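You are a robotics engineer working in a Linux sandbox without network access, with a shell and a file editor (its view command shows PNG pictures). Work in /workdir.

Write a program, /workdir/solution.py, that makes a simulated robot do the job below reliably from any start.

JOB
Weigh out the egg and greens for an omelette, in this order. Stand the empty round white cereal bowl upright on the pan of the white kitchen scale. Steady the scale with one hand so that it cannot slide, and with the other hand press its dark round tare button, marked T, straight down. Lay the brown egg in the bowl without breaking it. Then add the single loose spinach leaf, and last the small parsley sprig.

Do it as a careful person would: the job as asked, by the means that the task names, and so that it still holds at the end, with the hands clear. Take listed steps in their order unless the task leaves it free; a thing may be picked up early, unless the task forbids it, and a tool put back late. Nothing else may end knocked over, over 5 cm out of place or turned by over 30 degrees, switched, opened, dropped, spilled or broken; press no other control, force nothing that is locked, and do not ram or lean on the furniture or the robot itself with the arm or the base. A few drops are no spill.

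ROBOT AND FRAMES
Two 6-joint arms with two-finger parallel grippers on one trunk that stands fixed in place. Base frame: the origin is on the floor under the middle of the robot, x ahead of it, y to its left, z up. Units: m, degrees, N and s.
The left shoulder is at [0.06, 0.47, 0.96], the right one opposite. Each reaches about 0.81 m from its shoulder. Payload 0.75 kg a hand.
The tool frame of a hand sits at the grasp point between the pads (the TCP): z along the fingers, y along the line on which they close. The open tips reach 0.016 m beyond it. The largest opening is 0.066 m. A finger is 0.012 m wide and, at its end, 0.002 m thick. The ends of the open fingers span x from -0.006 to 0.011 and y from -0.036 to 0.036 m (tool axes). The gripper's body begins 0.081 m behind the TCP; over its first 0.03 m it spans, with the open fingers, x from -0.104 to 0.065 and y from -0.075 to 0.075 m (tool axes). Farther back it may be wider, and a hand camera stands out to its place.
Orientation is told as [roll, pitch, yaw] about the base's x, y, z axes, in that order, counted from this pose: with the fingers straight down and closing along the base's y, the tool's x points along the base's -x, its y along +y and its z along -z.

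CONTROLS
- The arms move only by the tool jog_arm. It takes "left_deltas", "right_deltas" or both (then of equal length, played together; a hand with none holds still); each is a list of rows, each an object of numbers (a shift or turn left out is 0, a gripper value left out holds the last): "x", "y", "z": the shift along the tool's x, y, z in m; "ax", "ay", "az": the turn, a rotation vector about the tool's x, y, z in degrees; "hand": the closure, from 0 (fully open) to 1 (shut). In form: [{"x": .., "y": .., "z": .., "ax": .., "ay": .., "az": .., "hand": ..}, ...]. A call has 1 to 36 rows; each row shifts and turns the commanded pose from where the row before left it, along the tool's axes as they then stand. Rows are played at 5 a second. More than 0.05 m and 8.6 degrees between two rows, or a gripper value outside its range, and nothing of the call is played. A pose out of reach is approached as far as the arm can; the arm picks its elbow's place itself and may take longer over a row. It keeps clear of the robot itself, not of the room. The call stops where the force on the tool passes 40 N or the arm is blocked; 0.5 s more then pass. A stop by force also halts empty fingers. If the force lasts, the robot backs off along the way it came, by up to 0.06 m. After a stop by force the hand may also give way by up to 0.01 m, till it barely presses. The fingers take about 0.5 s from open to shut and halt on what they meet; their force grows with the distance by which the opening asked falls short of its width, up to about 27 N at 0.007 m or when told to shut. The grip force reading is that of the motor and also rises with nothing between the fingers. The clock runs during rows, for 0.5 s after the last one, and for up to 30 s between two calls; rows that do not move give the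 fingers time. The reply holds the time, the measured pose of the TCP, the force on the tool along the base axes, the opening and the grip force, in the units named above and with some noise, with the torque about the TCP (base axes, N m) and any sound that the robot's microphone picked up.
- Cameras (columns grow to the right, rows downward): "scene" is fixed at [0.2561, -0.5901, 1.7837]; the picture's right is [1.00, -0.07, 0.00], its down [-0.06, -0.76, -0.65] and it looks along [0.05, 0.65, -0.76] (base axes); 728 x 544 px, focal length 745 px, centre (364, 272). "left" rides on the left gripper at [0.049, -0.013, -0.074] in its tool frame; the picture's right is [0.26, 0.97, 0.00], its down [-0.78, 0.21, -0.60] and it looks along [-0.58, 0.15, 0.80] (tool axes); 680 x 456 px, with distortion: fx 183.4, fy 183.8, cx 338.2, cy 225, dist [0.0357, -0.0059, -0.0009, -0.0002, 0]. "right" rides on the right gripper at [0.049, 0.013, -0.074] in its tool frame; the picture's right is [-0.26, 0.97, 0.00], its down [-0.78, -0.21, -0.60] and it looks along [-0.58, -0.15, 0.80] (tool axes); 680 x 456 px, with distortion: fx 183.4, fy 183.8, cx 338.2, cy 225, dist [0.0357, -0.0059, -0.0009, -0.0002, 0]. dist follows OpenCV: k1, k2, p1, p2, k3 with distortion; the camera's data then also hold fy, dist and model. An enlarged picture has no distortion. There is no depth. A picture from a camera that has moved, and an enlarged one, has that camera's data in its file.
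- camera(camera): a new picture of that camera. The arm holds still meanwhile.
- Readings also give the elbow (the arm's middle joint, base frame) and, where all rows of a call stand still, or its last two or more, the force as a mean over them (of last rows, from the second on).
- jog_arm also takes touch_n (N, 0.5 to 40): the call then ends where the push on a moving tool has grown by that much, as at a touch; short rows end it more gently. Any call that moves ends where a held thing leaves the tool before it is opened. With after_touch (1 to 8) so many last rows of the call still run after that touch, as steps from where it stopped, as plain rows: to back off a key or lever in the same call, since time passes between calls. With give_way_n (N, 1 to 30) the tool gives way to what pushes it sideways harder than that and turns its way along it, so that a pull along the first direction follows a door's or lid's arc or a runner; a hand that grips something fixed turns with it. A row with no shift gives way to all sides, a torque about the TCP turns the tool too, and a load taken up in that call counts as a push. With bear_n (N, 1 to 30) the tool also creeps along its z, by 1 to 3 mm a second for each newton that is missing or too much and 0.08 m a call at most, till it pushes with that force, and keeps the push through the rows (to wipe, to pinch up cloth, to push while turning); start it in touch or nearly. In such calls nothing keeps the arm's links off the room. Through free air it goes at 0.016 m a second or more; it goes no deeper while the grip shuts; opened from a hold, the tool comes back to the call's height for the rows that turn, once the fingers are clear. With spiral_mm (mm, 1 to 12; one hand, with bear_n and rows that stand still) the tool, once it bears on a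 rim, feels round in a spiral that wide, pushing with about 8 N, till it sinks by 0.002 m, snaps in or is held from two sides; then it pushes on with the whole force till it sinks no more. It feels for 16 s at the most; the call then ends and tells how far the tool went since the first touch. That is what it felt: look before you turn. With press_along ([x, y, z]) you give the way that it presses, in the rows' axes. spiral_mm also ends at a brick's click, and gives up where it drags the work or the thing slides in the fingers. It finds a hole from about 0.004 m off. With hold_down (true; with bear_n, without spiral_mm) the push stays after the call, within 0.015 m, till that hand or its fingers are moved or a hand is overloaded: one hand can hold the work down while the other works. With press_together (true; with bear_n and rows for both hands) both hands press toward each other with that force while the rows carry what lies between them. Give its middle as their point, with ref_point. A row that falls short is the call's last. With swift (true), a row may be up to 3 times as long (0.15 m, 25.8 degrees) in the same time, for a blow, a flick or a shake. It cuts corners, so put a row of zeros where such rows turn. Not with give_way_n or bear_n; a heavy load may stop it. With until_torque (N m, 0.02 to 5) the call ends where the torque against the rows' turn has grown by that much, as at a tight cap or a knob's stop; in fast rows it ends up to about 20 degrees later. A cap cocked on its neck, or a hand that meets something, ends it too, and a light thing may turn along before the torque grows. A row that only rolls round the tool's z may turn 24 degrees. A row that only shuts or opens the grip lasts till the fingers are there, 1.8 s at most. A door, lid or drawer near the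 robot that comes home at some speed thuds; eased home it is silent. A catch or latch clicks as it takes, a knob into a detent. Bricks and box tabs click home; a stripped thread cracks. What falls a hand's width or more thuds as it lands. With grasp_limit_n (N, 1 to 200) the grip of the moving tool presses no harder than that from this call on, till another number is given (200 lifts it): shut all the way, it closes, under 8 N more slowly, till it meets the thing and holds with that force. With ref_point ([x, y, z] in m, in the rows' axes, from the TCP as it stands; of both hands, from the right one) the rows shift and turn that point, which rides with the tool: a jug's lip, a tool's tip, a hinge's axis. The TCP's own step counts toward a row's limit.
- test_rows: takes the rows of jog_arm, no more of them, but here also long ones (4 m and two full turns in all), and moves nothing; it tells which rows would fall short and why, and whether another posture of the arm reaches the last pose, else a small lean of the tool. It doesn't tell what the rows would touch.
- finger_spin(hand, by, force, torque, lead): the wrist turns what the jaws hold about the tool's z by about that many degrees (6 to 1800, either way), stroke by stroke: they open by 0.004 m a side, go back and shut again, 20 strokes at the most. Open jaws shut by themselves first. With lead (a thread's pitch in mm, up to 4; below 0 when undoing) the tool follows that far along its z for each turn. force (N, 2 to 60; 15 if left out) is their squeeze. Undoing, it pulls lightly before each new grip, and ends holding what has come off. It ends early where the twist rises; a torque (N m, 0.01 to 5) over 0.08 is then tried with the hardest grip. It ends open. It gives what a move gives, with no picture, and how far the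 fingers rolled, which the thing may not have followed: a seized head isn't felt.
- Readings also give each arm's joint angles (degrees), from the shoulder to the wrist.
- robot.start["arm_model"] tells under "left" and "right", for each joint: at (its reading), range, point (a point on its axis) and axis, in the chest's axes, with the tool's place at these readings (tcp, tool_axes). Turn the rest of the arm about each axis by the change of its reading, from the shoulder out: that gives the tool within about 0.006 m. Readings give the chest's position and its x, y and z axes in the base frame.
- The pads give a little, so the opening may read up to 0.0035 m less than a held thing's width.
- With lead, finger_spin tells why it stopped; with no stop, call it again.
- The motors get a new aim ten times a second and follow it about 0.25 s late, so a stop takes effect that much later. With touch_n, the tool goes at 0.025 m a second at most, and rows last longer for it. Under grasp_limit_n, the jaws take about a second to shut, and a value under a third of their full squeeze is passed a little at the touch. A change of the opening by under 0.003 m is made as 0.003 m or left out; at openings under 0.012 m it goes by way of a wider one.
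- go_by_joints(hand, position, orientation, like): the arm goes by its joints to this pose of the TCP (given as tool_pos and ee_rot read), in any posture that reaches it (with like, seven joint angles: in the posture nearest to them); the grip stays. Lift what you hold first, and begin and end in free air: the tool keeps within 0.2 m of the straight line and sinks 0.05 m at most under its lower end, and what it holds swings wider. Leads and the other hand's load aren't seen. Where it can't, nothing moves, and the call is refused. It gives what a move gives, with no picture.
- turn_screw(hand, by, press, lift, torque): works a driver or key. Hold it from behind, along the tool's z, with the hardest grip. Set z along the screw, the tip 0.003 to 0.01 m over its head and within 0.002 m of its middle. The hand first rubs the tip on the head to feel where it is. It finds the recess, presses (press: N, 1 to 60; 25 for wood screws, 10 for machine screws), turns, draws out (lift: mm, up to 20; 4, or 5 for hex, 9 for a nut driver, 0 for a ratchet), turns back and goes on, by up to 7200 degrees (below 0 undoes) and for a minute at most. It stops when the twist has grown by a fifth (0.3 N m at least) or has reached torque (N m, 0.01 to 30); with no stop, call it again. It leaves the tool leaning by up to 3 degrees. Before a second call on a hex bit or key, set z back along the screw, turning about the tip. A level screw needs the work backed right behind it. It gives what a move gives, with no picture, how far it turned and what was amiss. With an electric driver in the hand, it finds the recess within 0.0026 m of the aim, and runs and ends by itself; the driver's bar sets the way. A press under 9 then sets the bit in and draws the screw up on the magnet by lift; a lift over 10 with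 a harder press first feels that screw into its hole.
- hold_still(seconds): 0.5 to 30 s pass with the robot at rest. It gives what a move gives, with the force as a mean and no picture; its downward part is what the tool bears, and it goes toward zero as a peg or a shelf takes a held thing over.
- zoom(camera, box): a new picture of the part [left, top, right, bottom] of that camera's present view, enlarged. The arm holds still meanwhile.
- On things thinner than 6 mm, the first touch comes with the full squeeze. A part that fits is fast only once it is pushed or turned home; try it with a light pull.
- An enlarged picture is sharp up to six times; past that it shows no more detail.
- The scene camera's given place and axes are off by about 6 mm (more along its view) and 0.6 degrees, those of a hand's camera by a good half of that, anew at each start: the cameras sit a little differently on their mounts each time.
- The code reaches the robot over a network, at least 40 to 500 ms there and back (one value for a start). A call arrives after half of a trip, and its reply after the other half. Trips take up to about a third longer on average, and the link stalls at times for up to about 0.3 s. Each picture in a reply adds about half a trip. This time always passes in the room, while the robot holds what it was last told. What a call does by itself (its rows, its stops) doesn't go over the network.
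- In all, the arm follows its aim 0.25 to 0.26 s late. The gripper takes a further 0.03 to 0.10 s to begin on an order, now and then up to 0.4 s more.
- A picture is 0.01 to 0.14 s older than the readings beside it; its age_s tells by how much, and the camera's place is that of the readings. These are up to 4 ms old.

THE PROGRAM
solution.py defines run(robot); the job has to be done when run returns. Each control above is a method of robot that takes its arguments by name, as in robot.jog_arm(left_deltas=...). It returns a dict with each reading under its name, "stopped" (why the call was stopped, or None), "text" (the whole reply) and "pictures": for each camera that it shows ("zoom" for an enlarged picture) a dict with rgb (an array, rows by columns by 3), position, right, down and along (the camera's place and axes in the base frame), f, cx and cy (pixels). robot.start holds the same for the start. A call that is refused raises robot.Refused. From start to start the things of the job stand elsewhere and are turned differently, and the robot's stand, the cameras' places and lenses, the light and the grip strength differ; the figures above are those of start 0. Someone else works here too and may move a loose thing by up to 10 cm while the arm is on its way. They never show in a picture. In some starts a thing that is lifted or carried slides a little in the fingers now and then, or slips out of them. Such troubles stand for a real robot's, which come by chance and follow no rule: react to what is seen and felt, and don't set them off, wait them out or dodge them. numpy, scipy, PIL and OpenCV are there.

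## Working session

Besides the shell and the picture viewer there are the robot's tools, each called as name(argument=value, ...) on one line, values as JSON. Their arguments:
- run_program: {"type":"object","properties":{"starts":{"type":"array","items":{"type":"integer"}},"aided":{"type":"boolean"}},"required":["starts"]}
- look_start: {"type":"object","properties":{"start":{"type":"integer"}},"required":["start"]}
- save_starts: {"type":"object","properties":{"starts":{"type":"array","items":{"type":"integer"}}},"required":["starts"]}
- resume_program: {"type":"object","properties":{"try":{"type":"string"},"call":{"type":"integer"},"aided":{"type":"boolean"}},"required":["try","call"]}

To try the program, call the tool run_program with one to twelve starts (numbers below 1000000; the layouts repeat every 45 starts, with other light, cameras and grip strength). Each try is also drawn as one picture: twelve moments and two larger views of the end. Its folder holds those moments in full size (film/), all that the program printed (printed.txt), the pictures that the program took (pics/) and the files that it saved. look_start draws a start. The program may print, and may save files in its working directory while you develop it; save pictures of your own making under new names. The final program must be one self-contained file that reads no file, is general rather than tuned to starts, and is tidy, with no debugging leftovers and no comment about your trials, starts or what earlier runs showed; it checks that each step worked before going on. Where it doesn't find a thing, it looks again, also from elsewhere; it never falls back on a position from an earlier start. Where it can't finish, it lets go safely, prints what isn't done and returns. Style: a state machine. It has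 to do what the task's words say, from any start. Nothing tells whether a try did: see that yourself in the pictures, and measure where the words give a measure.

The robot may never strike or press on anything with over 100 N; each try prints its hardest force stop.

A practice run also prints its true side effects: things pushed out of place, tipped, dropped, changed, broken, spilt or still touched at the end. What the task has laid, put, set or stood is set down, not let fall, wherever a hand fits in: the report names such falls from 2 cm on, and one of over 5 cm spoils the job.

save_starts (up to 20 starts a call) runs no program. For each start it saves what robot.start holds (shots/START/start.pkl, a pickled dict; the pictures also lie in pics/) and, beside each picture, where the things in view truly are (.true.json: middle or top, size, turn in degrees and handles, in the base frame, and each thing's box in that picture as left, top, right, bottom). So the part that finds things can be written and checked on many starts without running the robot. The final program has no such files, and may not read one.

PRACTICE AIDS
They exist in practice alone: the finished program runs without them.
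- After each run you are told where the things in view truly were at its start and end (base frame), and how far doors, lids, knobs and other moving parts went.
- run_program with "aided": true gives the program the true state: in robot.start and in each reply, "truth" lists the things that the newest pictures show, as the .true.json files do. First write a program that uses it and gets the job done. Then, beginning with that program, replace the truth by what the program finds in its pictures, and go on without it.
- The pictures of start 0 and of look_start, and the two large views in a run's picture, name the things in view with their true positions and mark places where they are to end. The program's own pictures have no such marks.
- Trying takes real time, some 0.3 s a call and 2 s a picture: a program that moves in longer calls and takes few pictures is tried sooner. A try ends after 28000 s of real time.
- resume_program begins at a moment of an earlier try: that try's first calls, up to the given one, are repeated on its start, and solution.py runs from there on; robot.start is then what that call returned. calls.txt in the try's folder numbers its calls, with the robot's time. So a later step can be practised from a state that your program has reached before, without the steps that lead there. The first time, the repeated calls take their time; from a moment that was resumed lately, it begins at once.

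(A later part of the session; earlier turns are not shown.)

```bash
cd /workdir && cat src/10_vision.py
```

```text
# ---------------------------------------------------------------- pictures

def blur(image, sigma):
    return cv2.GaussianBlur(image, (0, 0), sigma)


def disc(radius):
    size = 2 * max(1, int(round(radius))) + 1
    return cv2.getStructuringElement(cv2.MORPH_ELLIPSE, (size, size))


def morph(mask, operation, radius):
    return cv2.morphologyEx(mask.astype(np.uint8), operation, disc(radius)) > 0


def sample(image, pixels, outside=0.0):
    return ndimage.map_coordinates(image, [pixels[..., 1], pixels[..., 0]], order=1, cval=outside)


class View:
    """A picture together with its camera."""

    def __init__(self, picture):
        self.rgb = picture["rgb"]
        self.position = np.array(picture["position"], float)
        u, _, vt = np.linalg.svd([picture["right"], picture["down"], picture["along"]])
        self.axes = u @ vt
        self.focal = np.array([picture["f"], picture.get("fy", picture["f"])], float)
        self.middle = np.array([picture["cx"], picture["cy"]], float)
        self.distortion = np.array(picture.get("dist", np.zeros(5)), float)
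        self.size = np.array(self.rgb.shape[1::-1])

    def project(self, points):
        local = (np.asarray(points) - self.position) @ self.axes.T
        depth = np.maximum(local[..., 2], 1e-4)
        x, y = local[..., 0] / depth, local[..., 1] / depth
        k1, k2, p1, p2, k3 = self.distortion
        r2 = np.minimum(x * x + y * y, 6.0)
        gain = 1 + r2 * (k1 + r2 * (k2 + r2 * k3))
        bent = [x * gain + 2 * p1 * x * y + p2 * (r2 + 2 * x * x),
                y * gain + p1 * (r2 + 2 * y * y) + 2 * p2 * x * y]
        return np.stack(bent, -1) * self.focal + self.middle

    def shows(self, points, margin=0):
        pixels = self.project(points)
        return np.all((pixels >= margin) & (pixels <= self.size - 1 - margin), -1)

    def box(self, points):
        """The part of the picture that holds the points, or None if that is next to nothing."""
        pixels = np.clip(self.project(points), 0, self.size)
        low, high = pixels.min(0), pixels.max(0)
        return [float(v) for v in (*low, *high)] if np.all(high - low > 24) else None

    def slide(self, point, z):
        """Where the line of sight through the point reaches height z."""
        ray = point - self.position
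        return self.position + ray * (z - self.position[2]) / ray[2]


class Plan:
    """A view redrawn from above on the level plane at height z, with the counter's white as 1."""

    def __init__(self, view, area, z, step=0.001):
        self.view, self.z, self.step = view, z, step
        self.origin = np.array(area[0], float)
        xs, ys = (np.arange(area[0][i], area[1][i], step) for i in (0, 1))
        self.xy = np.stack(np.meshgrid(xs, ys), -1)
        pixels = view.project(at(self.xy, z))
        self.seen = np.all((pixels >= 1) & (pixels <= view.size - 2), -1)
        pixels = np.clip(pixels, -1, view.size).astype(np.float32)
        rgb = view.rgb.astype(np.float32)
        middle = at(np.mean(area, 0), z)
        pixels_per_step = view.focal[0] * step / norm(middle - view.position)
        if pixels_per_step > 1.3:
            rgb = blur(rgb, 0.4 * pixels_per_step)
        rgb = cv2.remap(rgb, pixels[..., 0], pixels[..., 1], cv2.INTER_LINEAR,
                        borderMode=cv2.BORDER_REPLICATE)
        self.rgb = rgb / self._white(rgb)
        red, green, blue = np.moveaxis(blur(self.rgb, 0.0006 / step), -1, 0)
        self.light = self.rgb.mean(-1)
        self.value = np.maximum(red, green)
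        self.colour = (self.value - blue) / (self.value + 0.08) * self.seen
        self.greenness = (green - red) / (self.value + 0.08)
        self.hidden = ~self.seen | self._robot()

    def _white(self, rgb):
        pixels = rgb[::3, ::3][self.seen[::3, ::3]]
        pixels = pixels[(pixels.min(1) > 0.7 * pixels.max(1)) & (pixels.max(1) > 90)]
        if len(pixels) < 30:
            return np.full(3, 200.0, np.float32)
        light = pixels.mean(1)
        low, high = np.percentile(light, [55, 90])
        return pixels[(light >= low) & (light <= high)].mean(0)

    def _robot(self):
        dark = (self.value < 0.45) & (self.colour < 0.15) & self.seen
        labels, count = ndimage.label(dark)
        large = np.bincount(labels.ravel(), minlength=count + 1) * self.step ** 2 > 0.0007
        large[labels[morph(~self.seen, cv2.MORPH_DILATE, 1)]] = True
        large[0] = False
        return morph(large[labels], cv2.MORPH_DILATE, 0.002 / self.step)

    def pick(self, image, xy, outside=0.0):
        return sample(image.astype(np.float32), (np.asarray(xy) - self.origin) / self.step, outside)


def around(xy, reach):
    return np.array([xy[:2] - reach, xy[:2] + reach])


# ---------------------------------------------------------------- finding the food

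@dataclass
class Sighting:
    xy: np.ndarray
    angle: float        # direction of its longer side
    length: float
    width: float
    whole: bool         # nothing hides a part of it
    outline: np.ndarray  # points that it covers, stalk included
    balls: np.ndarray    # middles and radii of balls that fill it
    floor: float         # height of what it lies on

    def moved(self, xy, angle, floor):
        """The same thing turned by the angle and laid elsewhere."""
        spin = rot_z(angle)[:2, :2].T
        balls = np.c_[(self.balls[:, :2] - self.xy) @ spin + xy, self.balls[:, 2:] + [floor - self.floor, 0.0]]
        return replace(self, xy=xy, angle=self.angle + angle, outline=(self.outline - self.xy) @ spin + xy,
                       balls=balls, floor=floor)


def fill_with_balls(plan, mask, thickest):
    depth = ndimage.distance_transform_edt(mask)[mask] * plan.step
    points, balls = plan.xy[mask], []
    while len(points) and len(balls) < 24:
        k = np.argmax(depth)
        radius = np.clip(depth[k], 0.003, thickest)
        balls.append([*points[k], plan.z, radius])
        left = norm(points - points[k]) > radius + 0.005
        points, depth = points[left], depth[left]
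    return np.array(balls)


def food_mask(plan, food):
    coloured = plan.colour > 0.19
    if food is EGG:
        return ndimage.binary_fill_holes(coloured & (plan.greenness < -0.03) & (plan.greenness > -0.36))
    green = (plan.colour > 0.24) & (plan.greenness > -0.01) & (plan.value > 0.1)
    core = morph(green, cv2.MORPH_ERODE, 0.002 / plan.step).astype(np.float32)
    sigma = 0.005 / plan.step
    weight = blur(core, sigma)
    # Spinach is lighter and paler than parsley.
    depth = blur(core * (plan.colour - plan.value), sigma) / np.maximum(weight, 1e-6)
    spinach = (weight > 0.02) & (depth < -0.02)
    return green & (spinach if food is SPINACH else ~spinach)


def find_food(view, food, area, floor=COUNTER, step=0.001):
    """The best match for the food within the area, taken to lie at height floor, or None."""
    plan = Plan(view, area, floor + food.middle, step)
    mask = food_mask(plan, food)
    solid = morph(morph(mask, cv2.MORPH_CLOSE, 0.0015 / step), cv2.MORPH_OPEN, 0.004 / step)
    groups, count = ndimage.label(morph(solid, cv2.MORPH_DILATE, (0.006 if food is PARSLEY else 0.001) / step))
    best, least = None, np.inf
    for label in range(1, count + 1):
        blob = solid & (groups == label)
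        body = plan.xy[blob]
        xy = body.mean(0)
        # Seen at a slant, the thing's height stretches its outline along the line of sight.
        slant = (xy - view.position[:2]) / (view.position[2] - plan.z)
        stretch = food.half_height ** 2 / 4 * np.outer(slant, slant)
        spread = np.cov(body.T)
        variances, directions = np.linalg.eigh(spread - stretch)
        width, length = 4 * np.sqrt(np.maximum(variances, 1e-6))
        expected = food.area * np.sqrt(1 + np.pi * food.half_height ** 2 / food.area * (slant @ slant))
        share = len(body) * step ** 2 / expected
        if not 0.25 < share < 1.9 or length > (0.115 if food is PARSLEY else 0.085):
            continue
        near = morph(blob, cv2.MORPH_DILATE, 0.003 / step)
        rim = morph(blob, cv2.MORPH_DILATE, 0.012 / step) & ~morph(blob, cv2.MORPH_DILATE, 0.005 / step)
        edge = np.ones_like(blob)
        edge[1:-1, 1:-1] = plan.hidden[1:-1, 1:-1]
        cut = np.count_nonzero(near & edge) * step ** 2 > 2e-5
        misfit = abs(np.log(share)) + 3 * np.mean(mask[rim]) + 0.2 * cut
        if misfit < min(least, 1.7):
            parts, _ = ndimage.label(morph(mask, cv2.MORPH_DILATE, 0.002 / step))
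            outline = blob | mask & np.isin(parts, parts[blob & mask])
            best, least = Sighting(xy, bearing(directions[:, 1]), length, width, share > 0.6 and not cut,
                                   plan.xy[outline], fill_with_balls(plan, outline, food.half_height), floor), misfit
    return best


# ---------------------------------------------------------------- finding the bowl

def rim_response(plan, centres, radius=RIM_RADIUS):
    """How much each point of rings about the centres looks like the bright rim; and if it is in view."""
    spokes = heading(np.linspace(0, 2 * np.pi, 120, endpoint=False))
    light = blur(np.log(plan.light + 0.05), 0.0007 / plan.step)
    covered = morph(plan.hidden | (plan.colour > 0.2), cv2.MORPH_DILATE, 0.003 / plan.step)
    inner, top, outer = (plan.pick(light, centres[..., None, :] + r * spokes)
                         for r in (radius - 0.004, radius, radius + 0.004))
    seen = plan.pick(covered, centres[..., None, :] + radius * spokes, 1.0) < 0.5
    ridge = 0.6 * np.tanh((top - inner) / 0.035) + 0.4 * np.tanh((top - outer) / 0.035)
    return ridge * seen, seen


def find_bowl(view, area, floor=COUNTER):
    """The middle of the upright bowl within the area and the strength of the match, or None."""
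    z, step = floor + BOWL_HEIGHT - 0.001, 0.0015
    plan = Plan(view, [area[0] - 0.085, area[1] + 0.085], z, step)
    light = np.log(plan.light + 0.05)
    fine = blur(light, 0.8) - blur(light, 3.0)
    slope = cv2.Sobel(fine, cv2.CV_32F, 1, 0) + 1j * cv2.Sobel(fine, cv2.CV_32F, 0, 1)
    size = np.abs(slope) + 1e-6
    weight = size / (size + 0.04) * ~morph(plan.hidden | (plan.colour > 0.2), cv2.MORPH_DILATE, 2)
    offsets = np.arange(-54, 55) * step
    spoke = offsets[None, :] + 1j * offsets[:, None] + 1e-9
    inner, outer = (np.exp(-0.5 * ((np.abs(spoke) - r) / 0.0013) ** 2)
                    for r in (RIM_RADIUS - 0.002, RIM_RADIUS + 0.002))
    votes = 0.0
    for power, ring in ((1, inner - 0.5 * outer), (2, 0.5 * (inner + outer))):
        field, kernel = weight * (slope / size) ** power, ring * (spoke / np.abs(spoke)) ** power
        for part in (np.real, np.imag):
            votes = votes + cv2.filter2D(part(field).astype(np.float32), -1, part(kernel).astype(np.float32),
                                         borderType=cv2.BORDER_CONSTANT)
    votes[np.any((plan.xy < area[0]) | (plan.xy > area[1]), -1)] = 0
    peaks = (votes == ndimage.maximum_filter(votes, 15)) & (votes > 0.6 * votes.max()) & (votes > 0)
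    best = None
    for xy in plan.xy[peaks][np.argsort(-votes[peaks])[:3]]:
        close = Plan(view, around(xy, 0.095), z, 0.0007)
        grid = np.stack(np.meshgrid(*[np.arange(-0.004, 0.0041, 0.0005)] * 2), -1).reshape(-1, 2)
        ridge, seen = rim_response(close, xy + grid)
        k = np.argmax(ridge.sum(1))
        strength = ridge[k].sum() / max(seen[k].sum(), 70)
        if best is None or strength > best[1]:
            best = xy + grid[k], strength
    return best


def behind_bowl(eye, points, bowl):
    """Which of the points the bowl may hide from the eye."""
    rays = points - eye
    return np.any([norm((eye + rays * (bowl[2] + height - eye[2]) / rays[:, 2:] - bowl)[:, :2]) < radius
                   for height, radius in ((BOWL_HEIGHT, 0.083), (0.03, 0.072))], 0)


# ---------------------------------------------------------------- finding the scale

@dataclass
class Scale:
    xy: np.ndarray
    angle: float

    def place(self, uv):
        return self.xy + np.asarray(uv) @ rot_z(self.angle)[:2, :2].T

    def local(self, xy):
        return (np.asarray(xy)[..., :2] - self.xy) @ rot_z(self.angle)[:2, :2]

    def corners(self, margin=0.0):
        return at(self.place((SCALE_HALF + margin) * [[1, 1], [1, -1], [-1, -1], [-1, 1]]), SCALE_TOP)


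def box_edges(middle, half, corner, spacing):
    """Points along a rectangle's straight sides, and the outward directions there."""
    points, normals = [], []
    for axis in (0, 1):
        reach = half[1 - axis] - corner
        for side in (-1, 1):
            normal = side * np.eye(2)[axis]
            for along in np.linspace(-reach, reach, int(2 * reach / spacing) + 1):
                points.append(middle + normal * half + along * np.eye(2)[1 - axis])
                normals.append(normal)
    return np.array(points), np.array(normals)


def scale_edges():
    """The scale's edges about the middle of its face: points, outward directions and kinds."""
    spokes = heading(np.linspace(0, 2 * np.pi, 20, endpoint=False))
    parts = {"outline": box_edges(np.zeros(2), SCALE_HALF, 0.022, 0.006),
             "display": box_edges(DISPLAY, DISPLAY_HALF, 0.003, 0.0035),
             "button": (BUTTON + BUTTON_RADIUS * spokes, spokes)}
    kinds = np.concatenate([[kind] * len(points) for kind, (points, _) in parts.items()])
    points, normals = (at(np.vstack([part[i] for part in parts.values()]), 0.0) for i in (0, 1))
    return points, normals, kinds


class ScaleFit:
    """Fits the scale's edges to a view. A pose is the middle of its face and a rotation vector."""

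    POINTS, NORMALS, KINDS = scale_edges()

    def __init__(self, view, angle, bowl=None):
        self.view, self.base, self.bowl = view, rot_z(angle), bowl
        rgb = np.log(view.rgb.astype(np.float32) + 8)
        self.light = blur(rgb.mean(-1), 0.9)
        self.green = blur(rgb[..., 1] - rgb[..., 0], 1.2)
        white = np.percentile(self.light, 90)
        dark = morph(self.light < white - 0.8, cv2.MORPH_OPEN, 2)
        labels, _ = ndimage.label(dark)
        border = np.concatenate([labels[0], labels[-1], labels[:, 0], labels[:, -1]])
        coloured = blur(rgb[..., :2].max(-1) - rgb[..., 2], 1.2) > 0.4
        self.covered = morph(np.isin(labels, border[border > 0]) | coloured, cv2.MORPH_DILATE, 4).astype(np.float32)

    def edges(self, pose):
        axes = turn(pose[3:]) @ self.base
        points, normals = self.POINTS @ axes.T + pose[:3], self.NORMALS @ axes.T
        facing = np.sum((self.view.position - points) * normals, -1) > 0
        rise = np.where(self.KINDS == "button", np.where(facing, 0.0, BUTTON_TOP - SCALE_TOP),
                        np.where((self.KINDS == "outline") & facing, -SCALE_SLAB, 0.0))
        return points + rise[:, None] * axes[:, 2], normals

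    def search(self, pose, reach):
        """For each edge point its pixel and direction, how far off the likeliest edge is and its strength."""
        points, normals = self.edges(pose)
        pixels = self.view.project(points)
        along = self.view.project(points + 0.001 * np.cross(UP, normals)) - pixels
        across = along[:, ::-1] * [1, -1] / (norm(along)[:, None] + 1e-9)
        across *= np.sign(np.sum((self.view.project(points + 0.001 * normals) - pixels) * across, -1))[:, None]
        offsets = np.arange(-reach - 1, reach + 1.1, 0.5)
        line = pixels[:, None] + offsets[None, :, None] * across[:, None]
        light, green = (v[:, 4:] - v[:, :-4] for v in (sample(self.light, line), sample(self.green, line)))
        kinds = self.KINDS[:, None]
        strength = np.where(kinds == "outline", -0.6 * light - 2 * green,
                            np.where(kinds == "display", 0.3 * np.clip(light, -0.3, 0.1) - 2 * green, 0.4 * light))
        offsets = offsets[2:-2]
        best = np.argmax(strength * np.exp(-0.3 * (offsets / reach) ** 2), 1)
        clear = sample(self.covered, line, 1.0).max(1) < 0.5
        if self.bowl is not None:
            clear &= ~behind_bowl(self.view.position, points, self.bowl)
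        return pixels, across, offsets[best], strength[np.arange(len(best)), best] * clear

    def score(self, pose, reach=0.001):
        """The share of the edges that are found within reach of where the pose puts them."""
        return np.mean(np.clip(self.search(pose, self.in_pixels(pose, reach))[3] / 0.04, 0, 1))

    def in_pixels(self, pose, length):
        depth = max((pose[:3] - self.view.position) @ self.view.axes[2], 0.05)
        return max(1.5, round(2 * length * self.view.focal[0] / depth) / 2)

    def refine(self, pose, slack, reaches):
        """The fitted pose and its covariance. slack tells how far each of its numbers may stray; 0 pins it."""
        basis = np.diag(slack)[:, slack > 0]
        values = np.zeros(basis.shape[1])
        for length in reaches:
            reach = self.in_pixels(pose, length)
            pixels, across, offset, strength = self.search(pose + basis @ values, reach)
            weight = np.clip(strength / 0.03, 0, 1) * (strength > 0.008)
            target = pixels + across * offset[:, None]

            def residuals(v):
                miss = np.sum((self.view.project(self.edges(pose + basis @ v)[0]) - target) * across, -1)
                return np.concatenate([miss * weight, 0.5 * v])

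            result = least_squares(residuals, values, loss="cauchy", f_scale=reach / 3, max_nfev=8)
            values = result.x
        # Neighbouring edge points err together, so each counts as known to a few pixels only.
        information = result.jac.T @ result.jac / 2.5 ** 2 + 0.01 * np.eye(len(values))
        return pose + basis @ values, basis @ np.linalg.inv(information) @ basis.T


def dark_spots(plan):
    """How dark the plan is against its surroundings, and the button-like spots in it, best first."""
    white = blur(cv2.morphologyEx(blur(plan.light, 1.0), cv2.MORPH_CLOSE, disc(18)), 4.0)
    dark = (np.clip(1 - plan.light / (white + 1e-3), 0, 1) * (plan.colour < 0.2) * ~plan.hidden).astype(np.float32)
    radius = norm(np.stack(np.meshgrid(*[np.arange(-17, 18)] * 2), -1))
    spot, ring = radius < 8, (radius > 13) & (radius < 17)
    match = cv2.filter2D(dark, -1, (spot / spot.sum() - 1.5 * ring / ring.sum()).astype(np.float32))
    peaks = (match == ndimage.maximum_filter(match, 21)) & (match > 0.2)
    return dark, sorted(zip(plan.xy[peaks], match[peaks]), key=lambda pair: -pair[1])


def scale_guesses(view, area):
    """Poses of the scale that a dark round button with a display beside it suggests, best first."""
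    plan = Plan(view, area, SCALE_TOP + 0.001)
    dark, spots = dark_spots(plan)
    edge, outward = box_edges(DISPLAY - BUTTON, DISPLAY_HALF, 0.005, 0.005)
    tint = np.clip(plan.greenness, -0.2, 0.2) * (plan.colour < 0.2) * 3 + np.minimum(dark, 0.25)
    angles = np.radians(np.arange(0, 360, 2.0))
    turns = np.stack([rot_z(a)[:2, :2].T for a in angles])
    guesses = []
    for xy, match in spots:
        inside, outside = (plan.pick(tint, xy + (edge + d * outward) @ turns) for d in (-0.004, 0.005))
        contrast = np.clip(inside - outside, -0.3, 0.3).mean(1)
        k = np.argmax(contrast)
        if contrast[k] > 0.06:
            guesses.append((contrast[k] + 0.3 * match, Scale(xy - BUTTON @ turns[k], angles[k])))
    return [scale for _, scale in sorted(guesses, key=lambda guess: -guess[0])[:3]]


def find_scale(view, area, bowl=None):
    """The scale, lying flat with its button within the area, and the strength of the match; or None."""
    best = None
    for guess in scale_guesses(view, area):
        fit = ScaleFit(view, guess.angle, bowl)
        pose, _ = fit.refine(np.r_[guess.xy, SCALE_TOP, 0, 0, 0], np.array([0.01, 0.01, 0, 0, 0, 0.1]),
                             (0.008, 0.005, 0.003, 0.0015))
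        score = fit.score(pose)
        if best is None or score > best[1]:
            best = Scale(pose[:2], guess.angle + pose[5]), score
    return best


def sight_scale(view, scale, bowl=None):
    """Where the known scale seems to be in a view whose camera may be some degrees off.

    Gives the pose, its covariance and the strength of the match.
    """
    fit = ScaleFit(view, scale.angle, bowl)
    middle, button = at(scale.xy, SCALE_TOP), at(scale.place(BUTTON), SCALE_TOP + 0.001)
    starts = [np.r_[middle, 0, 0, 0]]
    for xy, _ in dark_spots(Plan(view, around(button, 0.11), button[2]))[1][:3]:
        expected, seen = (ray / norm(ray) for ray in (button - view.position, at(xy, button[2]) - view.position))
        swings = [turn(seen * roll) @ turn(np.cross(expected, seen)) for roll in np.radians(np.arange(-10, 11, 2))]
        poses = [np.r_[view.position + swing @ (middle - view.position), turn_of(swing)] for swing in swings]
        starts += sorted(poses, key=lambda pose: -fit.score(pose, 0.004))[:2]
    slack = np.array([0.015, 0.015, 0.015, 0.05, 0.05, 0.05])
    fits = [fit.refine(start, slack, (0.008, 0.005, 0.003, 0.002, 0.0015)) for start in starts]
    return max(((pose, covariance, fit.score(pose)) for pose, covariance in fits), key=lambda result: result[2])


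def find_button(view, scale):
    """The tare button near where it is expected, or None."""
    expected = scale.place(BUTTON)
    plan = Plan(view, around(expected, 0.05), BUTTON_TOP - 0.001)
    dark, spots = dark_spots(plan)
    for xy, _ in spots:
        if norm(xy - expected) < 0.025:
            blob = morph(dark > 0.4, cv2.MORPH_CLOSE, 4) & (norm(plan.xy - xy) < 1.5 * BUTTON_RADIUS)
            if 0.7 < blob.sum() * plan.step ** 2 / (np.pi * BUTTON_RADIUS ** 2) < 1.5:
                return plan.xy[blob].mean(0)
    return None


def text_length(view, scale):
    """How far the text on the scale's display runs, or None if the whole display is not in view."""
    step = 0.0005
    us, vs = (np.arange(-half, half, step) for half in DISPLAY_HALF + 0.009)
    pixels = view.project(at(scale.place(DISPLAY + np.stack(np.meshgrid(us, vs), -1)), SCALE_TOP))
    red, green = (blur(np.log(sample(view.rgb[..., k].astype(np.float32), pixels) + 8), 1.0) for k in (0, 1))
    tint = green - red - np.percentile((green - red)[green > np.percentile(green, 70)], 30)
    labels, count = ndimage.label(morph(tint > 0.06, cv2.MORPH_OPEN, 1))
    if not count:
        return None
    outline = cv2.convexHull(np.argwhere(labels.T == 1 + np.argmax(np.bincount(labels.ravel())[1:])).astype(np.int32))
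    glass = cv2.fillConvexPoly(np.zeros(labels.shape, np.uint8), outline, 1) > 0
    share = glass.sum() * step ** 2 / np.prod(2 * DISPLAY_HALF)
    glass = morph(glass, cv2.MORPH_ERODE, 2)
    ink = glass & (green < np.median(green[glass]) - 0.35) if 0.82 < share < 1.3 else np.zeros_like(glass)
    written = vs[ink.sum(1) > 1]
    trace("text", share, np.ptp(written) if len(written) else None)
    return np.ptp(written) if len(written) else None


def find_mount(view, tcp, axes, opening):
    """How far the hand's camera sits from its given place (tool axes), told by the open fingertips; or None."""
    step = 0.0002
    xs, ys = np.arange(-0.016, 0.028, step), np.arange(0.0, 0.058, step)
    corners = []
    for side in (-1, 1):
        points = at(np.stack(np.meshgrid(xs, side * ys), -1), TIP) @ axes.T + tcp
        value = sample(blur(view.rgb.max(-1).astype(np.float32), 0.6), view.project(points))
        finger_level, back_level = np.percentile(value, [8, 70])
        dark = (value < finger_level + min(0.3 * (back_level - finger_level), 28)).astype(np.uint8)
        labels, count = ndimage.label(cv2.morphologyEx(dark, cv2.MORPH_OPEN, np.ones((9, 9), np.uint8)))
        if back_level < finger_level + 50 or count == 0:
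            return None
        rows, columns = np.nonzero(labels == 1 + np.argmax(np.bincount(labels.ravel())[1:]))
        end = rows < rows.min() + 0.004 / step
        if rows.min() == 0 or columns.max() == len(xs) - 1 or columns.max() - columns[end].max() > 0.001 / step:
            return None
        corners.append([xs[columns[end].max()] + 3 * step, side * (ys[rows.min()] - step)])
    corners = np.array(corners)
    camera = (view.position - tcp) @ axes
    ratio = opening / (corners[1, 1] - corners[0, 1])
    seen = at(corners.mean(0), TIP) - camera
    offset = np.array([TIP_MIDDLE + TIP_HALF_WIDTH, 0.0, TIP]) - ratio * seen - camera
    return offset if abs(corners[0, 0] - corners[1, 0]) < 0.002 and norm(offset) < 0.018 else None
```

```bash
cd /workdir && cut -c1-260 runs/022_start25/log.txt | sed -n 40,135p
```

```text
food egg (array([ 0.4841, -0.3126]), 110, np.float64(0.054), np.float64(0.042), True, 0.9)
food spinach leaf (array([ 0.3322, -0.1972]), 111, np.float64(0.051), np.float64(0.039), True, 0.9)
food parsley sprig (array([0.3463, 0.1734]), 73, np.float64(0.075), np.float64(0.032), True, 0.9)
===== NEXT cereal bowl
===== LOOK cereal bowl
  jog left 31.8000 11 [0.4687 0.2534 1.1049] L 0.562 F 25 -11.3000 o 0.0660   | [0.469, 0.254, 0.934] tilt 0
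     miss [ 0.07 -0.27  0.28 -0.72 -0.    0.37] drag [0.08 0.66 0.47 0.1  0.45 0.1 ] [-1.  1. -1.  1. -1. -1.]
  look left v006
bowl [(np.float64(0.6623907725016276), array([0.4675, 0.2535, 0.9   ]))]
===== PICK cereal bowl
grasp left cost 7.1 lean 16 L 0.385 roll 87 at [0.4051 0.2838 0.953 ] open 0.042 [0.4675 0.2535 0.9   ]
  jog left 37.8000 15 [0.3997 0.2854 1.0262] L 0.386 F 17 4.7000 o 0.0660   | [0.469, 0.254, 0.934] tilt 0
     miss [ 0.1  -0.35  0.04  0.19 -0.06 -0.22] drag [0.08 0.77 0.48 0.1  0.45 0.1 ] [-1. -1.  1. -1. -1.  1.]
  look left v007
bowl [(np.float64(0.45634099415370394), array([0.4645, 0.2545, 0.9   ]))]
grasp left cost 0.0 lean 16 L 0.382 roll 87 at [0.4022 0.2849 0.953 ] open 0.042 [0.4645 0.2545 0.9   ]
  jog left 39.5000 3 [0.4003 0.2865 1.0014] L 0.382 F 8 7.8000 o 0.0420   | [0.469, 0.254, 0.934] tilt 0
     miss [-0.06  0.49 -0.07 -0.04  0.02  0.06] drag [0.08 0.92 0.48 0.1  0.45 0.1 ] [ 0.6  1.   1.   1.  -1.  -1. ]
  jog left 40.9000 4 [0.4011 0.2856 0.9852] L 0.382 F 6 4.6000 o 0.0420   | [0.469, 0.254, 0.934] tilt 0
     miss [ 0.03  0.11 -0.17 -0.13  0.12 -0.07] drag [0.08 0.92 0.48 0.1  0.45 0.1 ] [-1.   1.   0.4 -0.5 -0.8  1. ]
  jog left 42.2000 3 [0.4017 0.2853 0.9735] L 0.383 F 16 -5.5000 o 0.0420   | [0.469, 0.254, 0.934] tilt 0
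     miss [ 0.04 -0.09  0.01 -0.13 -0.15  0.42] drag [0.08 0.92 0.48 0.1  0.45 0.1 ] [ 0.6  1.  -1.  -1.   0.3 -1. ]
  jog left 43.5000 3 [0.4031 0.2832 0.9642] L 0.383 F 12 -1.0000 o 0.0420   | [0.469, 0.254, 0.934] tilt 0
     miss [-0.02 -0.03  0.2   0.45  0.16 -0.56] drag [0.08 0.92 0.48 0.1  0.45 0.1 ] [ 1.   1.  -0.9 -1.  -1.   1. ]
  jog left 45.0000 3 [0.4017 0.2866 0.953 ] L 0.382 F 5 5.1000 o 0.0420   | [0.469, 0.254, 0.934] tilt 0
     miss [-0.05  0.09 -0.07 -0.35 -0.26  0.08] drag [0.08 0.92 0.48 0.1  0.45 0.1 ] [-0.1  1.   0.7  1.   0.4 -1. ]
at grasp [-0.4584  1.753  -0.0262]
  jog left 46.3000 2 [0.4017 0.2868 0.952 ] L 0.383 F 9 8.2000 o 0.0107   | [0.467, 0.255, 0.934] tilt 0
  jog left 47.1000 1 [0.4017 0.2869 0.952 ] L 0.382 F 8 7.5000 o 0.0107   | [0.467, 0.255, 0.934] tilt 0
  jog left 49.0000 6 [0.3997 0.2876 0.981 ] L 0.382 F 18 -3.3000 o 0.0095   | [0.464, 0.255, 0.96] tilt 3
     miss [ 0.15 -0.82 -0.03 -0.23 -0.44  0.29] drag [0.08 1.16 0.48 0.1  0.45 0.1 ] [-0.1 -1.   0.7  1.   0.4 -1. ]
===== PLACE cereal bowl
  look scene v008
scale (Scale(xy=array([ 0.5215, -0.0565]), angle=np.float64(1.6564285464760737)), np.float32(1.0))
goal left cost 7.1 lean 22 L 0.590 roll 88 at [ 0.4547 -0.0224  0.971 ] open 0.042 [ 0.5002 -0.0747  0.918 ]
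  jog left 58.7000 31 [ 0.4526 -0.0224  0.9987] L 0.595 F 38 -11.1000 o 0.0095   | [0.501, -0.078, 0.985] tilt 3
     miss [ 0.31 -1.31  1.3  -0.53 -1.12 -0.2 ] drag [0.08 0.77 0.48 0.26 0.45 0.1 ] [-1.  1.  0. -1. -1.  1.]
  look scene v009
scale (Scale(xy=array([ 0.5214, -0.0566]), angle=np.float64(1.65542879750366)), np.float32(0.86855227))
  jog left 60.2000 2 [ 0.4546 -0.0234  0.9902] L 0.593 F 22 5.3000 o 0.0095   | [0.503, -0.079, 0.977] tilt 2
     miss [ 0.1  -0.2  -0.23 -0.13  0.6   0.07] drag [0.11 0.77 0.48 0.26 0.45 0.1 ] [ 1.   0.3  1.  -1.  -1.  -1. ]
  jog left 61.5000 3 [ 0.4538 -0.0206  0.9872] L 0.593 F 39 -12.7000 o 0.0095   | [0.502, -0.076, 0.973] tilt 1
     miss [-0.11  0.81 -0.41  0.23 -0.13 -0.22] drag [0.11 0.77 0.59 0.26 0.41 0.1 ] [ 1.   1.  -0.9 -1.   1.   1. ]
  jog left 63.0000 1 [ 0.4531 -0.0199  0.9781] L 0.591 F 4 -2.6000 o 0.0095   | [0.501, -0.075, 0.963] tilt 1
  jog left 63.8000 1 [ 0.4529 -0.0194  0.9783] L 0.592 F 25 -8.6000 o 0.0095   | [0.5, -0.075, 0.963] tilt 1
  jog left 65.1000 1 [ 0.4525 -0.0191  0.9742] L 0.592 F 17 5.3000 o 0.0095  STOP stopped in row 1 (left hand): the force on the tool passed its limit at 40 N (the readings are from after the stop); the commanded pose is now the measured one | [0.5, -0.074, 0.
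SETBACK the left arm was stopped in row 1 (left hand): the force on the tool passed its limit at 40 N (the readings are from after the stop)
===== RECOVER cereal bowl
  jog left 66.0000 1 [ 0.4524 -0.0187  0.9726] L 0.592 F 13 2.5000 o 0.0095   | [0.5, -0.074, 0.956] tilt 1
  jog left 67.6000 3 [ 0.4515 -0.0178  0.9751] L 0.593 F 5 -0.1000 o 0.0095  STOP stopped in row 3 (left hand): the force on the tool passed its limit at 40 N (the readings are from after the stop); the commanded pose is now the measured one | [0.499, -0.073, 
SETBACK the left arm was stopped in row 3 (left hand): the force on the tool passed its limit at 40 N (the readings are from after the stop)
===== RECOVER cereal bowl
  jog left 68.5000 1 [ 0.452  -0.0181  0.9699] L 0.592 F 20 6.1000 o 0.0095   | [0.499, -0.073, 0.953] tilt 2
  jog left 70.4000 3 [ 0.4507 -0.0167  0.9733] L 0.592 F 17 -5.2000 o 0.0095  STOP stopped in row 3 (left hand): the force on the tool passed its limit at 40 N (the readings are from after the stop); the commanded pose is now the measured one | [0.498, -0.072,
SETBACK the left arm was stopped in row 3 (left hand): the force on the tool passed its limit at 40 N (the readings are from after the stop)
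===== RECOVER cereal bowl
  jog left 71.2000 1 [ 0.4507 -0.0168  0.9673] L 0.590 F 36 11.1000 o 0.0095   | [0.498, -0.072, 0.952] tilt 0
  jog left 73.0000 3 [ 0.4485 -0.014   0.9709] L 0.588 F 19 -6.2000 o 0.0095  STOP stopped in row 3 (left hand): the force on the tool passed its limit at 40 N (the readings are from after the stop); the commanded pose is now the measured one | [0.495, -0.069,
SETBACK the left arm was stopped in row 3 (left hand): the force on the tool passed its limit at 40 N (the readings are from after the stop)
===== RECOVER cereal bowl
  jog left 73.9000 1 [ 0.448  -0.0135  0.9708] L 0.589 F 0 -0.1000 o 0.0095   | [0.495, -0.068, 0.953] tilt 2
  jog left 75.2000 3 [ 0.4476 -0.0133  0.971 ] L 0.589 F 11 -11.0000 o 0.0095   | [0.495, -0.068, 0.953] tilt 2
     miss [ 0.02 -1.83  0.03 -0.   -0.15  0.02] drag [0.11 0.77 0.59 0.26 0.41 0.1 ] [ 0. -1.  0.  0.  0.  0.]
  jog left 76.2000 3 [ 0.4468 -0.0121  0.9735] L 0.589 F 6 -2.1000 o 0.0095  STOP stopped in row 2 (left hand): the force on the tool passed its limit at 40 N (the readings are from after the stop); the commanded pose is now the measured one | [0.494, -0.067, 
SETBACK the left arm was stopped in row 2 (left hand): the force on the tool passed its limit at 40 N (the readings are from after the stop)
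===== RECOVER cereal bowl
  jog left 77.1000 1 [ 0.4478 -0.013   0.9703] L 0.588 F 28 8.6000 o 0.0094   | [0.495, -0.068, 0.953] tilt 2
  jog left 78.6000 3 [ 0.4459 -0.0109  0.972 ] L 0.588 F 31 -9.7000 o 0.0095  STOP stopped in row 3 (left hand): the force on the tool passed its limit at 40 N (the readings are from after the stop); the commanded pose is now the measured one | [0.493, -0.066,
SETBACK the left arm was stopped in row 3 (left hand): the force on the tool passed its limit at 40 N (the readings are from after the stop)
===== RECOVER cereal bowl
  jog left 79.5000 1 [ 0.4463 -0.0113  0.972 ] L 0.588 F 11 4.1000 o 0.0095   | [0.493, -0.066, 0.954] tilt 2
  jog left 80.8000 3 [ 0.4464 -0.0116  0.9709] L 0.587 F 21 -5.2000 o 0.0095   | [0.493, -0.066, 0.953] tilt 2
     miss [ 0.02 -1.78 -0.38 -0.01  0.4   0.03] drag [0.11 0.77 0.59 0.26 0.41 0.1 ] [ 0. -1.  0.  0.  0.  0.]
  jog left 82.0000 3 [ 0.4449 -0.0105  0.9878] L 0.588 F 12 -9.8000 o 0.0095   | [0.492, -0.065, 0.971] tilt 1
     miss [ 0.05 -0.53  0.37 -0.04 -0.69 -0.01] drag [0.11 0.77 0.59 0.26 0.41 0.1 ] [ 0. -1.  0.  0.  0.  0.]
===== PLACE cereal bowl
  look scene v010
scale (Scale(xy=array([ 0.5214, -0.0566]), angle=np.float64(1.6571132357833376)), np.float32(0.816593))
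goal left cost 7.1 lean 22 L 0.590 roll 88 at [ 0.4547 -0.0224  0.971 ] open 0.042 [ 0.5002 -0.0747  0.918 ]
  jog left 86.6000 4 [ 0.4553 -0.0207  1.0246] L 0.593 F 19 7.2000 o 0.0095  STOP stopped in row 4 (left hand): the force on the tool passed its limit at 40 N (the readings are from after the stop); the commanded pose is now the measured one | [0.504, -0.077, 
SETBACK the left arm was stopped in row 4 (left hand): the force on the tool passed its limit at 40 N (the readings are from after the stop)
===== RECOVER cereal bowl
  jog left 87.4000 1 [ 0.4553 -0.0207  1.0243] L 0.593 F 4 -3.1000 o 0.0095   | [0.504, -0.077, 1.015] tilt 5
  jog left 88.7000 3 [ 0.4542 -0.0198  1.0265] L 0.594 F 15 -5.9000 o 0.0095   | [0.503, -0.076, 1.017] tilt 5
     miss [ 0.02 -1.9   0.68  0.01 -0.9  -0.01] drag [0.11 0.77 0.59 0.26 0.41 0.1 ] [ 0. -1.  0.  0.  0.  0.]
  jog left 90.5000 3 [ 0.4521 -0.017   1.0415] L 0.593 F 14 -4.9000 o 0.0095  STOP stopped in row 3 (left hand): the force on the tool passed its limit at 40 N (the readings are from after the stop); the commanded pose is now the measured one | [0.501, -0.073,
SETBACK the left arm was stopped in row 3 (left hand): the force on the tool passed its limit at 40 N (the readings are from after the stop)
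===== LEAVE cereal bowl
  jog left 92.0000 30 [ 0.4481 -0.0125  1.0271] L 0.590 F 32 -13.3000 o 0.0095  STOP stopped in row 3 (left hand): the force on the tool passed its limit at 40 N (the readings are from after the stop); the commanded pose is now the measured one | [0.496, -0.06
```

```bash
cd /workdir && cut -c1-260 runs/022_start32/log.txt | sed -n 1,85p
```

```text
===== SURVEY cereal bowl
scale (Scale(xy=array([ 0.4998, -0.1267]), angle=np.float64(1.65647033400287)), np.float32(0.9326931))
bowl [(np.float64(0.7881395698773979), array([0.356 , 0.1575, 0.9   ]))]
food egg (array([ 0.4145, -0.257 ]), 171, np.float64(0.052), np.float64(0.036), True, 0.9)
food spinach leaf (array([ 0.3083, -0.2903]), 99, np.float64(0.06), np.float64(0.038), True, 0.9)
food parsley sprig (array([ 0.2994, -0.0726]), -178, np.float64(0.07), np.float64(0.033), True, 0.9)
===== CALIBRATE cereal bowl
mount right [-0.0036 -0.0005 -0.0021]
  jog right 3.9000 9 [ 0.3966 -0.1724  1.1777] L 0.544 F 15 -7.7000 o 0.0659   | [0.337, 0.166, 0.934] tilt 0
     miss [ 0.12 -0.15  0.01  0.11 -0.06 -0.03] drag [0.15 1.   0.35 0.2  0.25 0.2 ] [-1.   0.7 -1.  -0.9 -1.  -1. ]
  look right v001
sight right 1.0000 [-4.5643  1.1375  1.634 ] [-2.4526 -2.1628 -1.0367]
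calibrate right 3.6070 [-2.5  0.3 -0.3  4.2  0.3 -2.1] [10.8865 -9.0856]
  jog right 6.2000 5 [ 0.4463 -0.1258  1.1046] L 0.564 F 24 -11.1000 o 0.0659   | [0.337, 0.166, 0.934] tilt 0
     miss [ 0.   -0.66  0.5  -0.13 -0.01  0.3 ] drag [0.15 1.   0.35 0.2  0.25 0.29] [ 1.  1. -1. -1. -1.  1.]
  look right v002
sight right 0.9345 [-1.3579  0.4782 -1.0534] [-0.0553 -0.413  -0.0435]
calibrate right 4.3467 [-2.9 -0.1  0.   4.5  0.5 -2.5] [12.9491 -5.6434]
mount left [-0.0007 -0.0035 -0.0082]
  jog right 11.1000 16 [ 0.3275 -0.4768  1.1542] L 0.468 F 13 7.4000 o 0.0659   | [0.337, 0.166, 0.934] tilt 0
     miss [ 1.72  0.84 -0.19 -1.38 -0.09  1.53] drag [0.08 0.75 0.29 0.1  0.22 0.1 ] [-1. -1.  1.  1.  1. -1.]
  jog left 15.6000 19 [0.3816 0.0291 1.1386] L 0.552 F 19 -8.9000 o 0.0659   | [0.337, 0.166, 0.934] tilt 0
     miss [ 0.46 -1.06 -0.17 -0.67 -0.17  0.42] drag [0.15 1.   0.35 0.2  0.25 0.2 ] [-1.  1. -1. -0. -1. -1.]
  look left v003
sight left 0.9716 [-13.6023  -0.3827   7.2807] [-0.5639 -1.5638  0.8248]
calibrate left 2.7855 [ 1.4  1.2 -1.3 -2.   1.3  2.1] [13.7162 -2.9036]
  jog left 17.8000 4 [ 0.4184 -0.0172  1.0838] L 0.554 F 25 -9.3000 o 0.0659   | [0.337, 0.166, 0.934] tilt 0
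     miss [ 0.01 -0.32  0.53 -0.03 -0.51 -0.4 ] drag [0.15 1.   0.35 0.2  0.25 0.2 ] [-1.  1. -1.  1. -1. -1.]
  look left v004
sight left 0.9653 [-0.9872  0.7636 -1.5363] [-0.0961 -0.329   0.0423]
calibrate left 4.1013 [ 1.5  0.8 -1.1 -2.1  1.7  2.1] [16.6901 -5.5814]
===== SURVEY cereal bowl
  jog left 23.3000 21 [0.3332 0.4676 1.1505] L 0.464 F 16 8.9000 o 0.0659   | [0.337, 0.166, 0.934] tilt 0
     miss [-2.47  0.97 -1.31  2.21  0.97 -1.68] drag [0.08 0.71 0.18 0.1  0.45 0.1 ] [ 1. -1.  1. -1.  1.  1.]
  look scene v005
scale (Scale(xy=array([ 0.4999, -0.1263]), angle=np.float64(1.657083425234764)), np.float32(0.96626544))
bowl [(np.float64(0.8486051019632591), array([0.3555, 0.158 , 0.9   ]))]
food egg (array([ 0.4142, -0.2571]), 171, np.float64(0.052), np.float64(0.036), True, 0.9)
food spinach leaf (array([ 0.3081, -0.2897]), 99, np.float64(0.061), np.float64(0.039), True, 0.9)
food parsley sprig (array([ 0.2989, -0.0724]), -177, np.float64(0.071), np.float64(0.034), True, 0.9)
===== NEXT cereal bowl
===== LOOK cereal bowl
  jog left 28.1000 14 [0.3705 0.1433 1.0975] L 0.550 F 25 -13.3000 o 0.0659   | [0.337, 0.166, 0.934] tilt 0
     miss [ 0.21 -0.24 -0.99 -0.69  0.47  0.12] drag [0.08 0.64 0.47 0.1  0.31 0.1 ] [-1.  1. -1.  1. -1. -1.]
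  look left v006
bowl [(np.float64(0.6825939178466797), array([0.354 , 0.1545, 0.9   ]))]
===== PICK cereal bowl
grasp right cost 4.6 lean 16 L 0.595 roll -86 at [0.3222 0.0929 0.953 ] open 0.042 [0.354  0.1545 0.9   ]
  jog left 34.0000 14 [0.3347 0.4636 1.1513] L 0.469 F 17 10.1000 o 0.0659   | [0.337, 0.166, 0.934] tilt 0
     miss [-0.29 -0.18 -0.06  0.52 -0.36 -0.44] drag [0.08 0.69 0.45 0.1  0.2  0.1 ] [ 1. -1.  1. -1.  1.  1.]
  jog right 41.5000 34 [0.3201 0.0889 1.0118] L 0.594 F 22 -5.0000 o 0.0659   | [0.337, 0.166, 0.934] tilt 0
     miss [-0.29 -0.63 -1.55  0.8   0.52 -0.14] drag [0.08 0.56 0.29 0.1  0.12 0.1 ] [ 1.  1.  0. -1. -1. -1.]
  look right v007
bowl [(np.float64(0.44242321715062977), array([0.362 , 0.1615, 0.9   ]))]
grasp none 40.0
SETBACK there is no room for the hand
===== RECOVER cereal bowl
===== NEXT cereal bowl
===== LOOK cereal bowl
  jog right 49.1000 33 [ 0.3313 -0.4771  1.1472] L 0.466 F 15 8.6000 o 0.0659   | [0.337, 0.166, 0.934] tilt 0
     miss [ 1.79 -0.12 -0.72 -1.44  0.4   1.59] drag [0.08 0.59 0.29 0.1  0.24 0.36] [-1. -1.  1.  1.  1.  1.]
  jog left 52.6000 14 [0.3805 0.1468 1.1007] L 0.554 F 26 -13.6000 o 0.0659   | [0.337, 0.166, 0.934] tilt 0
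     miss [-0.16 -0.59  0.18 -0.53  0.16  0.21] drag [0.12 0.52 0.4  0.1  0.15 0.1 ] [-1.  1. -1.  1. -1. -1.]
  look left v008
bowl [(np.float64(0.6560759673247466), array([0.3545, 0.1545, 0.9   ]))]
===== PICK cereal bowl
grasp right cost 4.6 lean 16 L 0.596 roll -86 at [0.3227 0.0929 0.953 ] open 0.042 [0.3545 0.1545 0.9   ]
  jog left 58.6000 14 [0.3366 0.4639 1.1511] L 0.469 F 15 8.8000 o 0.0659   | [0.337, 0.166, 0.934] tilt 0
     miss [-0.36 -0.39  0.09  0.52 -0.11 -0.61] drag [0.08 0.63 0.43 0.1  0.12 0.1 ] [ 1. -1.  1. -1.  1.  1.]
  jog right 66.3000 35 [0.3226 0.0915 1.0203] L 0.596 F 4 3.5000 o 0.0659   | [0.337, 0.166, 0.934] tilt 0
     miss [-0.22 -1.2   0.89  0.82 -0.21  0.37] drag [0.08 0.5  0.29 0.1  0.31 0.25] [ 1.  1.  0. -1. -1. -1.]
  look right v009
bowl [(np.float64(0.4639725112915039), array([0.3625, 0.1605, 0.9   ]))]
grasp none 40.0
SETBACK there is no room for the hand
===== RECOVER cereal bowl
===== NEXT cereal bowl
===== LOOK cereal bowl
  jog right 74.4000 35 [ 0.3297 -0.4759  1.1498] L 0.469 F 14 8.6000 o 0.0659   | [0.337, 0.166, 0.934] tilt 0
     miss [ 1.07 -0.35  0.03 -0.82 -0.69  0.63] drag [0.08 0.6  0.29 0.1  0.12 0.36] [-1. -1.  1.  1.  1.  1.]
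  jog left 77.9000 14 [0.379  0.1475 1.1029] L 0.555 F 27 -14.4000 o 0.0659   | [0.337, 0.166, 0.934] tilt 0
     miss [-0.08 -0.09 -0.15 -0.64 -0.02  0.2 ] drag [0.1  0.61 0.47 0.1  0.13 0.1 ] [-1.  1. -1.  1. -1. -1.]
  look left v010
bowl [(np.float64(0.6665219037960737), array([0.354 , 0.1545, 0.9   ]))]
===== PICK cereal bowl
```

```bash
cd /workdir && cat build.py && ls dev && cat dev/e8.py | head -40 && cat dev/sum.py && ls runs | tail -30 && sed -n 25,45p runs/022_start25/calls.txt | cut -c1-200
```

```text
import glob,sys,re
final='final' in sys.argv
extra=[a for a in sys.argv[1:] if a.endswith('.py')]
parts=[]
for f in sorted(glob.glob('/workdir/src/*.py'))+extra:
    if final and 'dev' in f.split('/')[-1]: continue
    t=open(f).read()
    if final: t=''.join(l for l in t.splitlines(True) if not l.lstrip().startswith('trace('))
    parts.append(t.rstrip('\n')+'\n')
open('/workdir/solution.py','w').write('\n\n'.join(parts))
compile(open('/workdir/solution.py').read(),'solution.py','exec')
print('built',sum(p.count('\n') for p in parts),'lines')
base0.py
c1.py
common.py
e1.py
e2.py
e3.py
e4.py
e5.py
e6.py
e7.py
e8.py
f1.py
fits.pkl
kin.py
leaf.py
lib.py
m1.py
m2.py
mont.py
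p0.py
p1.py
p2.py
p3.py
p4.py
p5.py
rel.py
show.py
sum.py
t1.py
t2.py
t3.py
t4.py
t5.py
t6.py
t7.py
t8.py
t9.py
tab.py
v1.py
v2.py
view0.py
def run(robot):
    job = Job(robot); job.survey(); job.calibrate()
    food = job.step = SPINACH; dev_watch(food.name)
    job.look()
    def truth():
        r = [t for t in robot.hold_still(seconds=0.5)["truth"] if t["name"] == food.name]
        return r[0] if r else dict(centre=[0, 0, 0], tilt=-1, yaw=0)
    for lean, share in EXP:
       stage = 0
       try:
        grasp = cheapest(map(job.plan_grasp, job.arms)); arm = grasp.arm
        job.bring(arm, arm.over(grasp.pose, HOVER), FULL_OPENING)
        place = job.where(food); job.spot(arm.look(place, 0.09, place[2]), food, around(place, 0.09))
        grasp = job.plan_grasp(arm); t0 = truth(); pose = grasp.pose
        tip = pose.carry([TIP_MIDDLE, 0, TIP])
        sign = 1 if -pose.axes[:2, 0] @ heading(arm.outward(tip)) > 0 else -1
        axes = pose.axes @ rot_y(-sign * np.radians(lean))
        low = lowest_tip(axes); ref = np.array([TIP_MIDDLE, 0, TIP]) * (1 - share) + share * low
        point = tip - axes @ ref; point[2] = tip[2] - (axes @ low)[2]
        pose = Pose(point, axes)
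        arm.glide(arm.over(pose, 0.06), opening=grasp.opening)
        arm.glide(arm.over(pose, 0.04))
        arm.descend(pose, (0.025, 0.012))
        arm.lower(pose.point[2] - 0.025, 0.006); z0 = arm.pose.point[2]; err = (arm.pose.point - pose.point) * 1000
        arm.scrape_shut(food.squeeze)
        o = arm.opening; ts = [truth()]
        try:
            arm.rise(0.016, 0.006); ts.append(truth()); stage = 1
            if ts[-1]["centre"][2] - t0["centre"][2] < 0.006: raise Setback("not lifted")
            here = arm.joints.copy()
            arm.glide(arm.raised(here, 0.03) + np.array([0.08, 0, 0, 0, 0, 0.3]), 0.018); stage += 1
            arm.glide(here, 0.018)
            ts.append(truth()); stage = 9
        except Setback: pass
        trace("RESULT", lean, share, "OK  " if stage == 9 else "FAIL", stage, "err", err.round(1), "open %.1f->%.1f" % (o * 1000, arm.opening * 1000), "tilts", [t["tilt"] for t in ts], "yaw", t0["yaw"], ts[0]["yaw"], "out %.2f" % (axes[:2, 2] @ heading(arm.outward(tip))))
        if stage == 9: arm.lower(z0 + 0.003, 0.005)
        arm.set_opening(0.06); arm.rise(0.06)
       except Setback as e:
        trace("RESULT", lean, share, e); arm.set_opening(0.06); arm.rise(0.06)
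       if stage < 9: job.look()
import sys,glob,re,os
for pat in sys.argv[1:]:
  for d in sorted(glob.glob('/workdir/runs/%s*'%pat)):
    if not os.path.exists(d+'/log.txt'): print(d,'no log'); continue
    L=open(d+'/log.txt').read().splitlines()
    print('##',os.path.basename(d), open(d+'/calls.txt').read().splitlines()[-1], '|', (open(d+'/printed.txt').read().strip().splitlines() or [''])[-1][:200])
    st=''
    for i,l in enumerate(L):
        if l.startswith('====='): st=l[6:]
        if l.startswith('SETBACK'): print('   ',i,st,l[:150])
        elif 'MOVED' in l: print('   ',i,st,l[l.index('MOVED'):][:200])
        elif 'STOP' in l: print('   ',i,st,l[l.index('STOP'):][:130])
        elif l.startswith('goal') and 'RELAY' in l: print('   ',i,st,'relay')
019_start19
019_start21
020_start0
020_start12
020_start13
020_start15
020_start16
020_start17
020_start18
020_start19
020_start2
020_start20
020_start21
020_start22
021_start12
021_start13
021_start16
021_start22
022_start12
022_start15
022_start23
022_start24
022_start25
022_start26
022_start27
022_start28
022_start29
022_start30
022_start32
022_start33
25 47.1 s jog_arm
26 49.0 s jog_arm
27 49.2 s zoom
28 58.7 s jog_arm
29 58.9 s zoom
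30 60.2 s jog_arm
31 61.5 s jog_arm
32 63.0 s jog_arm
33 63.8 s jog_arm
34 65.1 s jog_arm
35 66.0 s jog_arm
36 67.6 s jog_arm
37 68.5 s jog_arm
38 70.4 s jog_arm
39 71.2 s jog_arm
40 73.0 s jog_arm
41 73.9 s jog_arm
42 75.2 s jog_arm
43 76.2 s jog_arm
44 77.1 s jog_arm
45 78.6 s jog_arm
```

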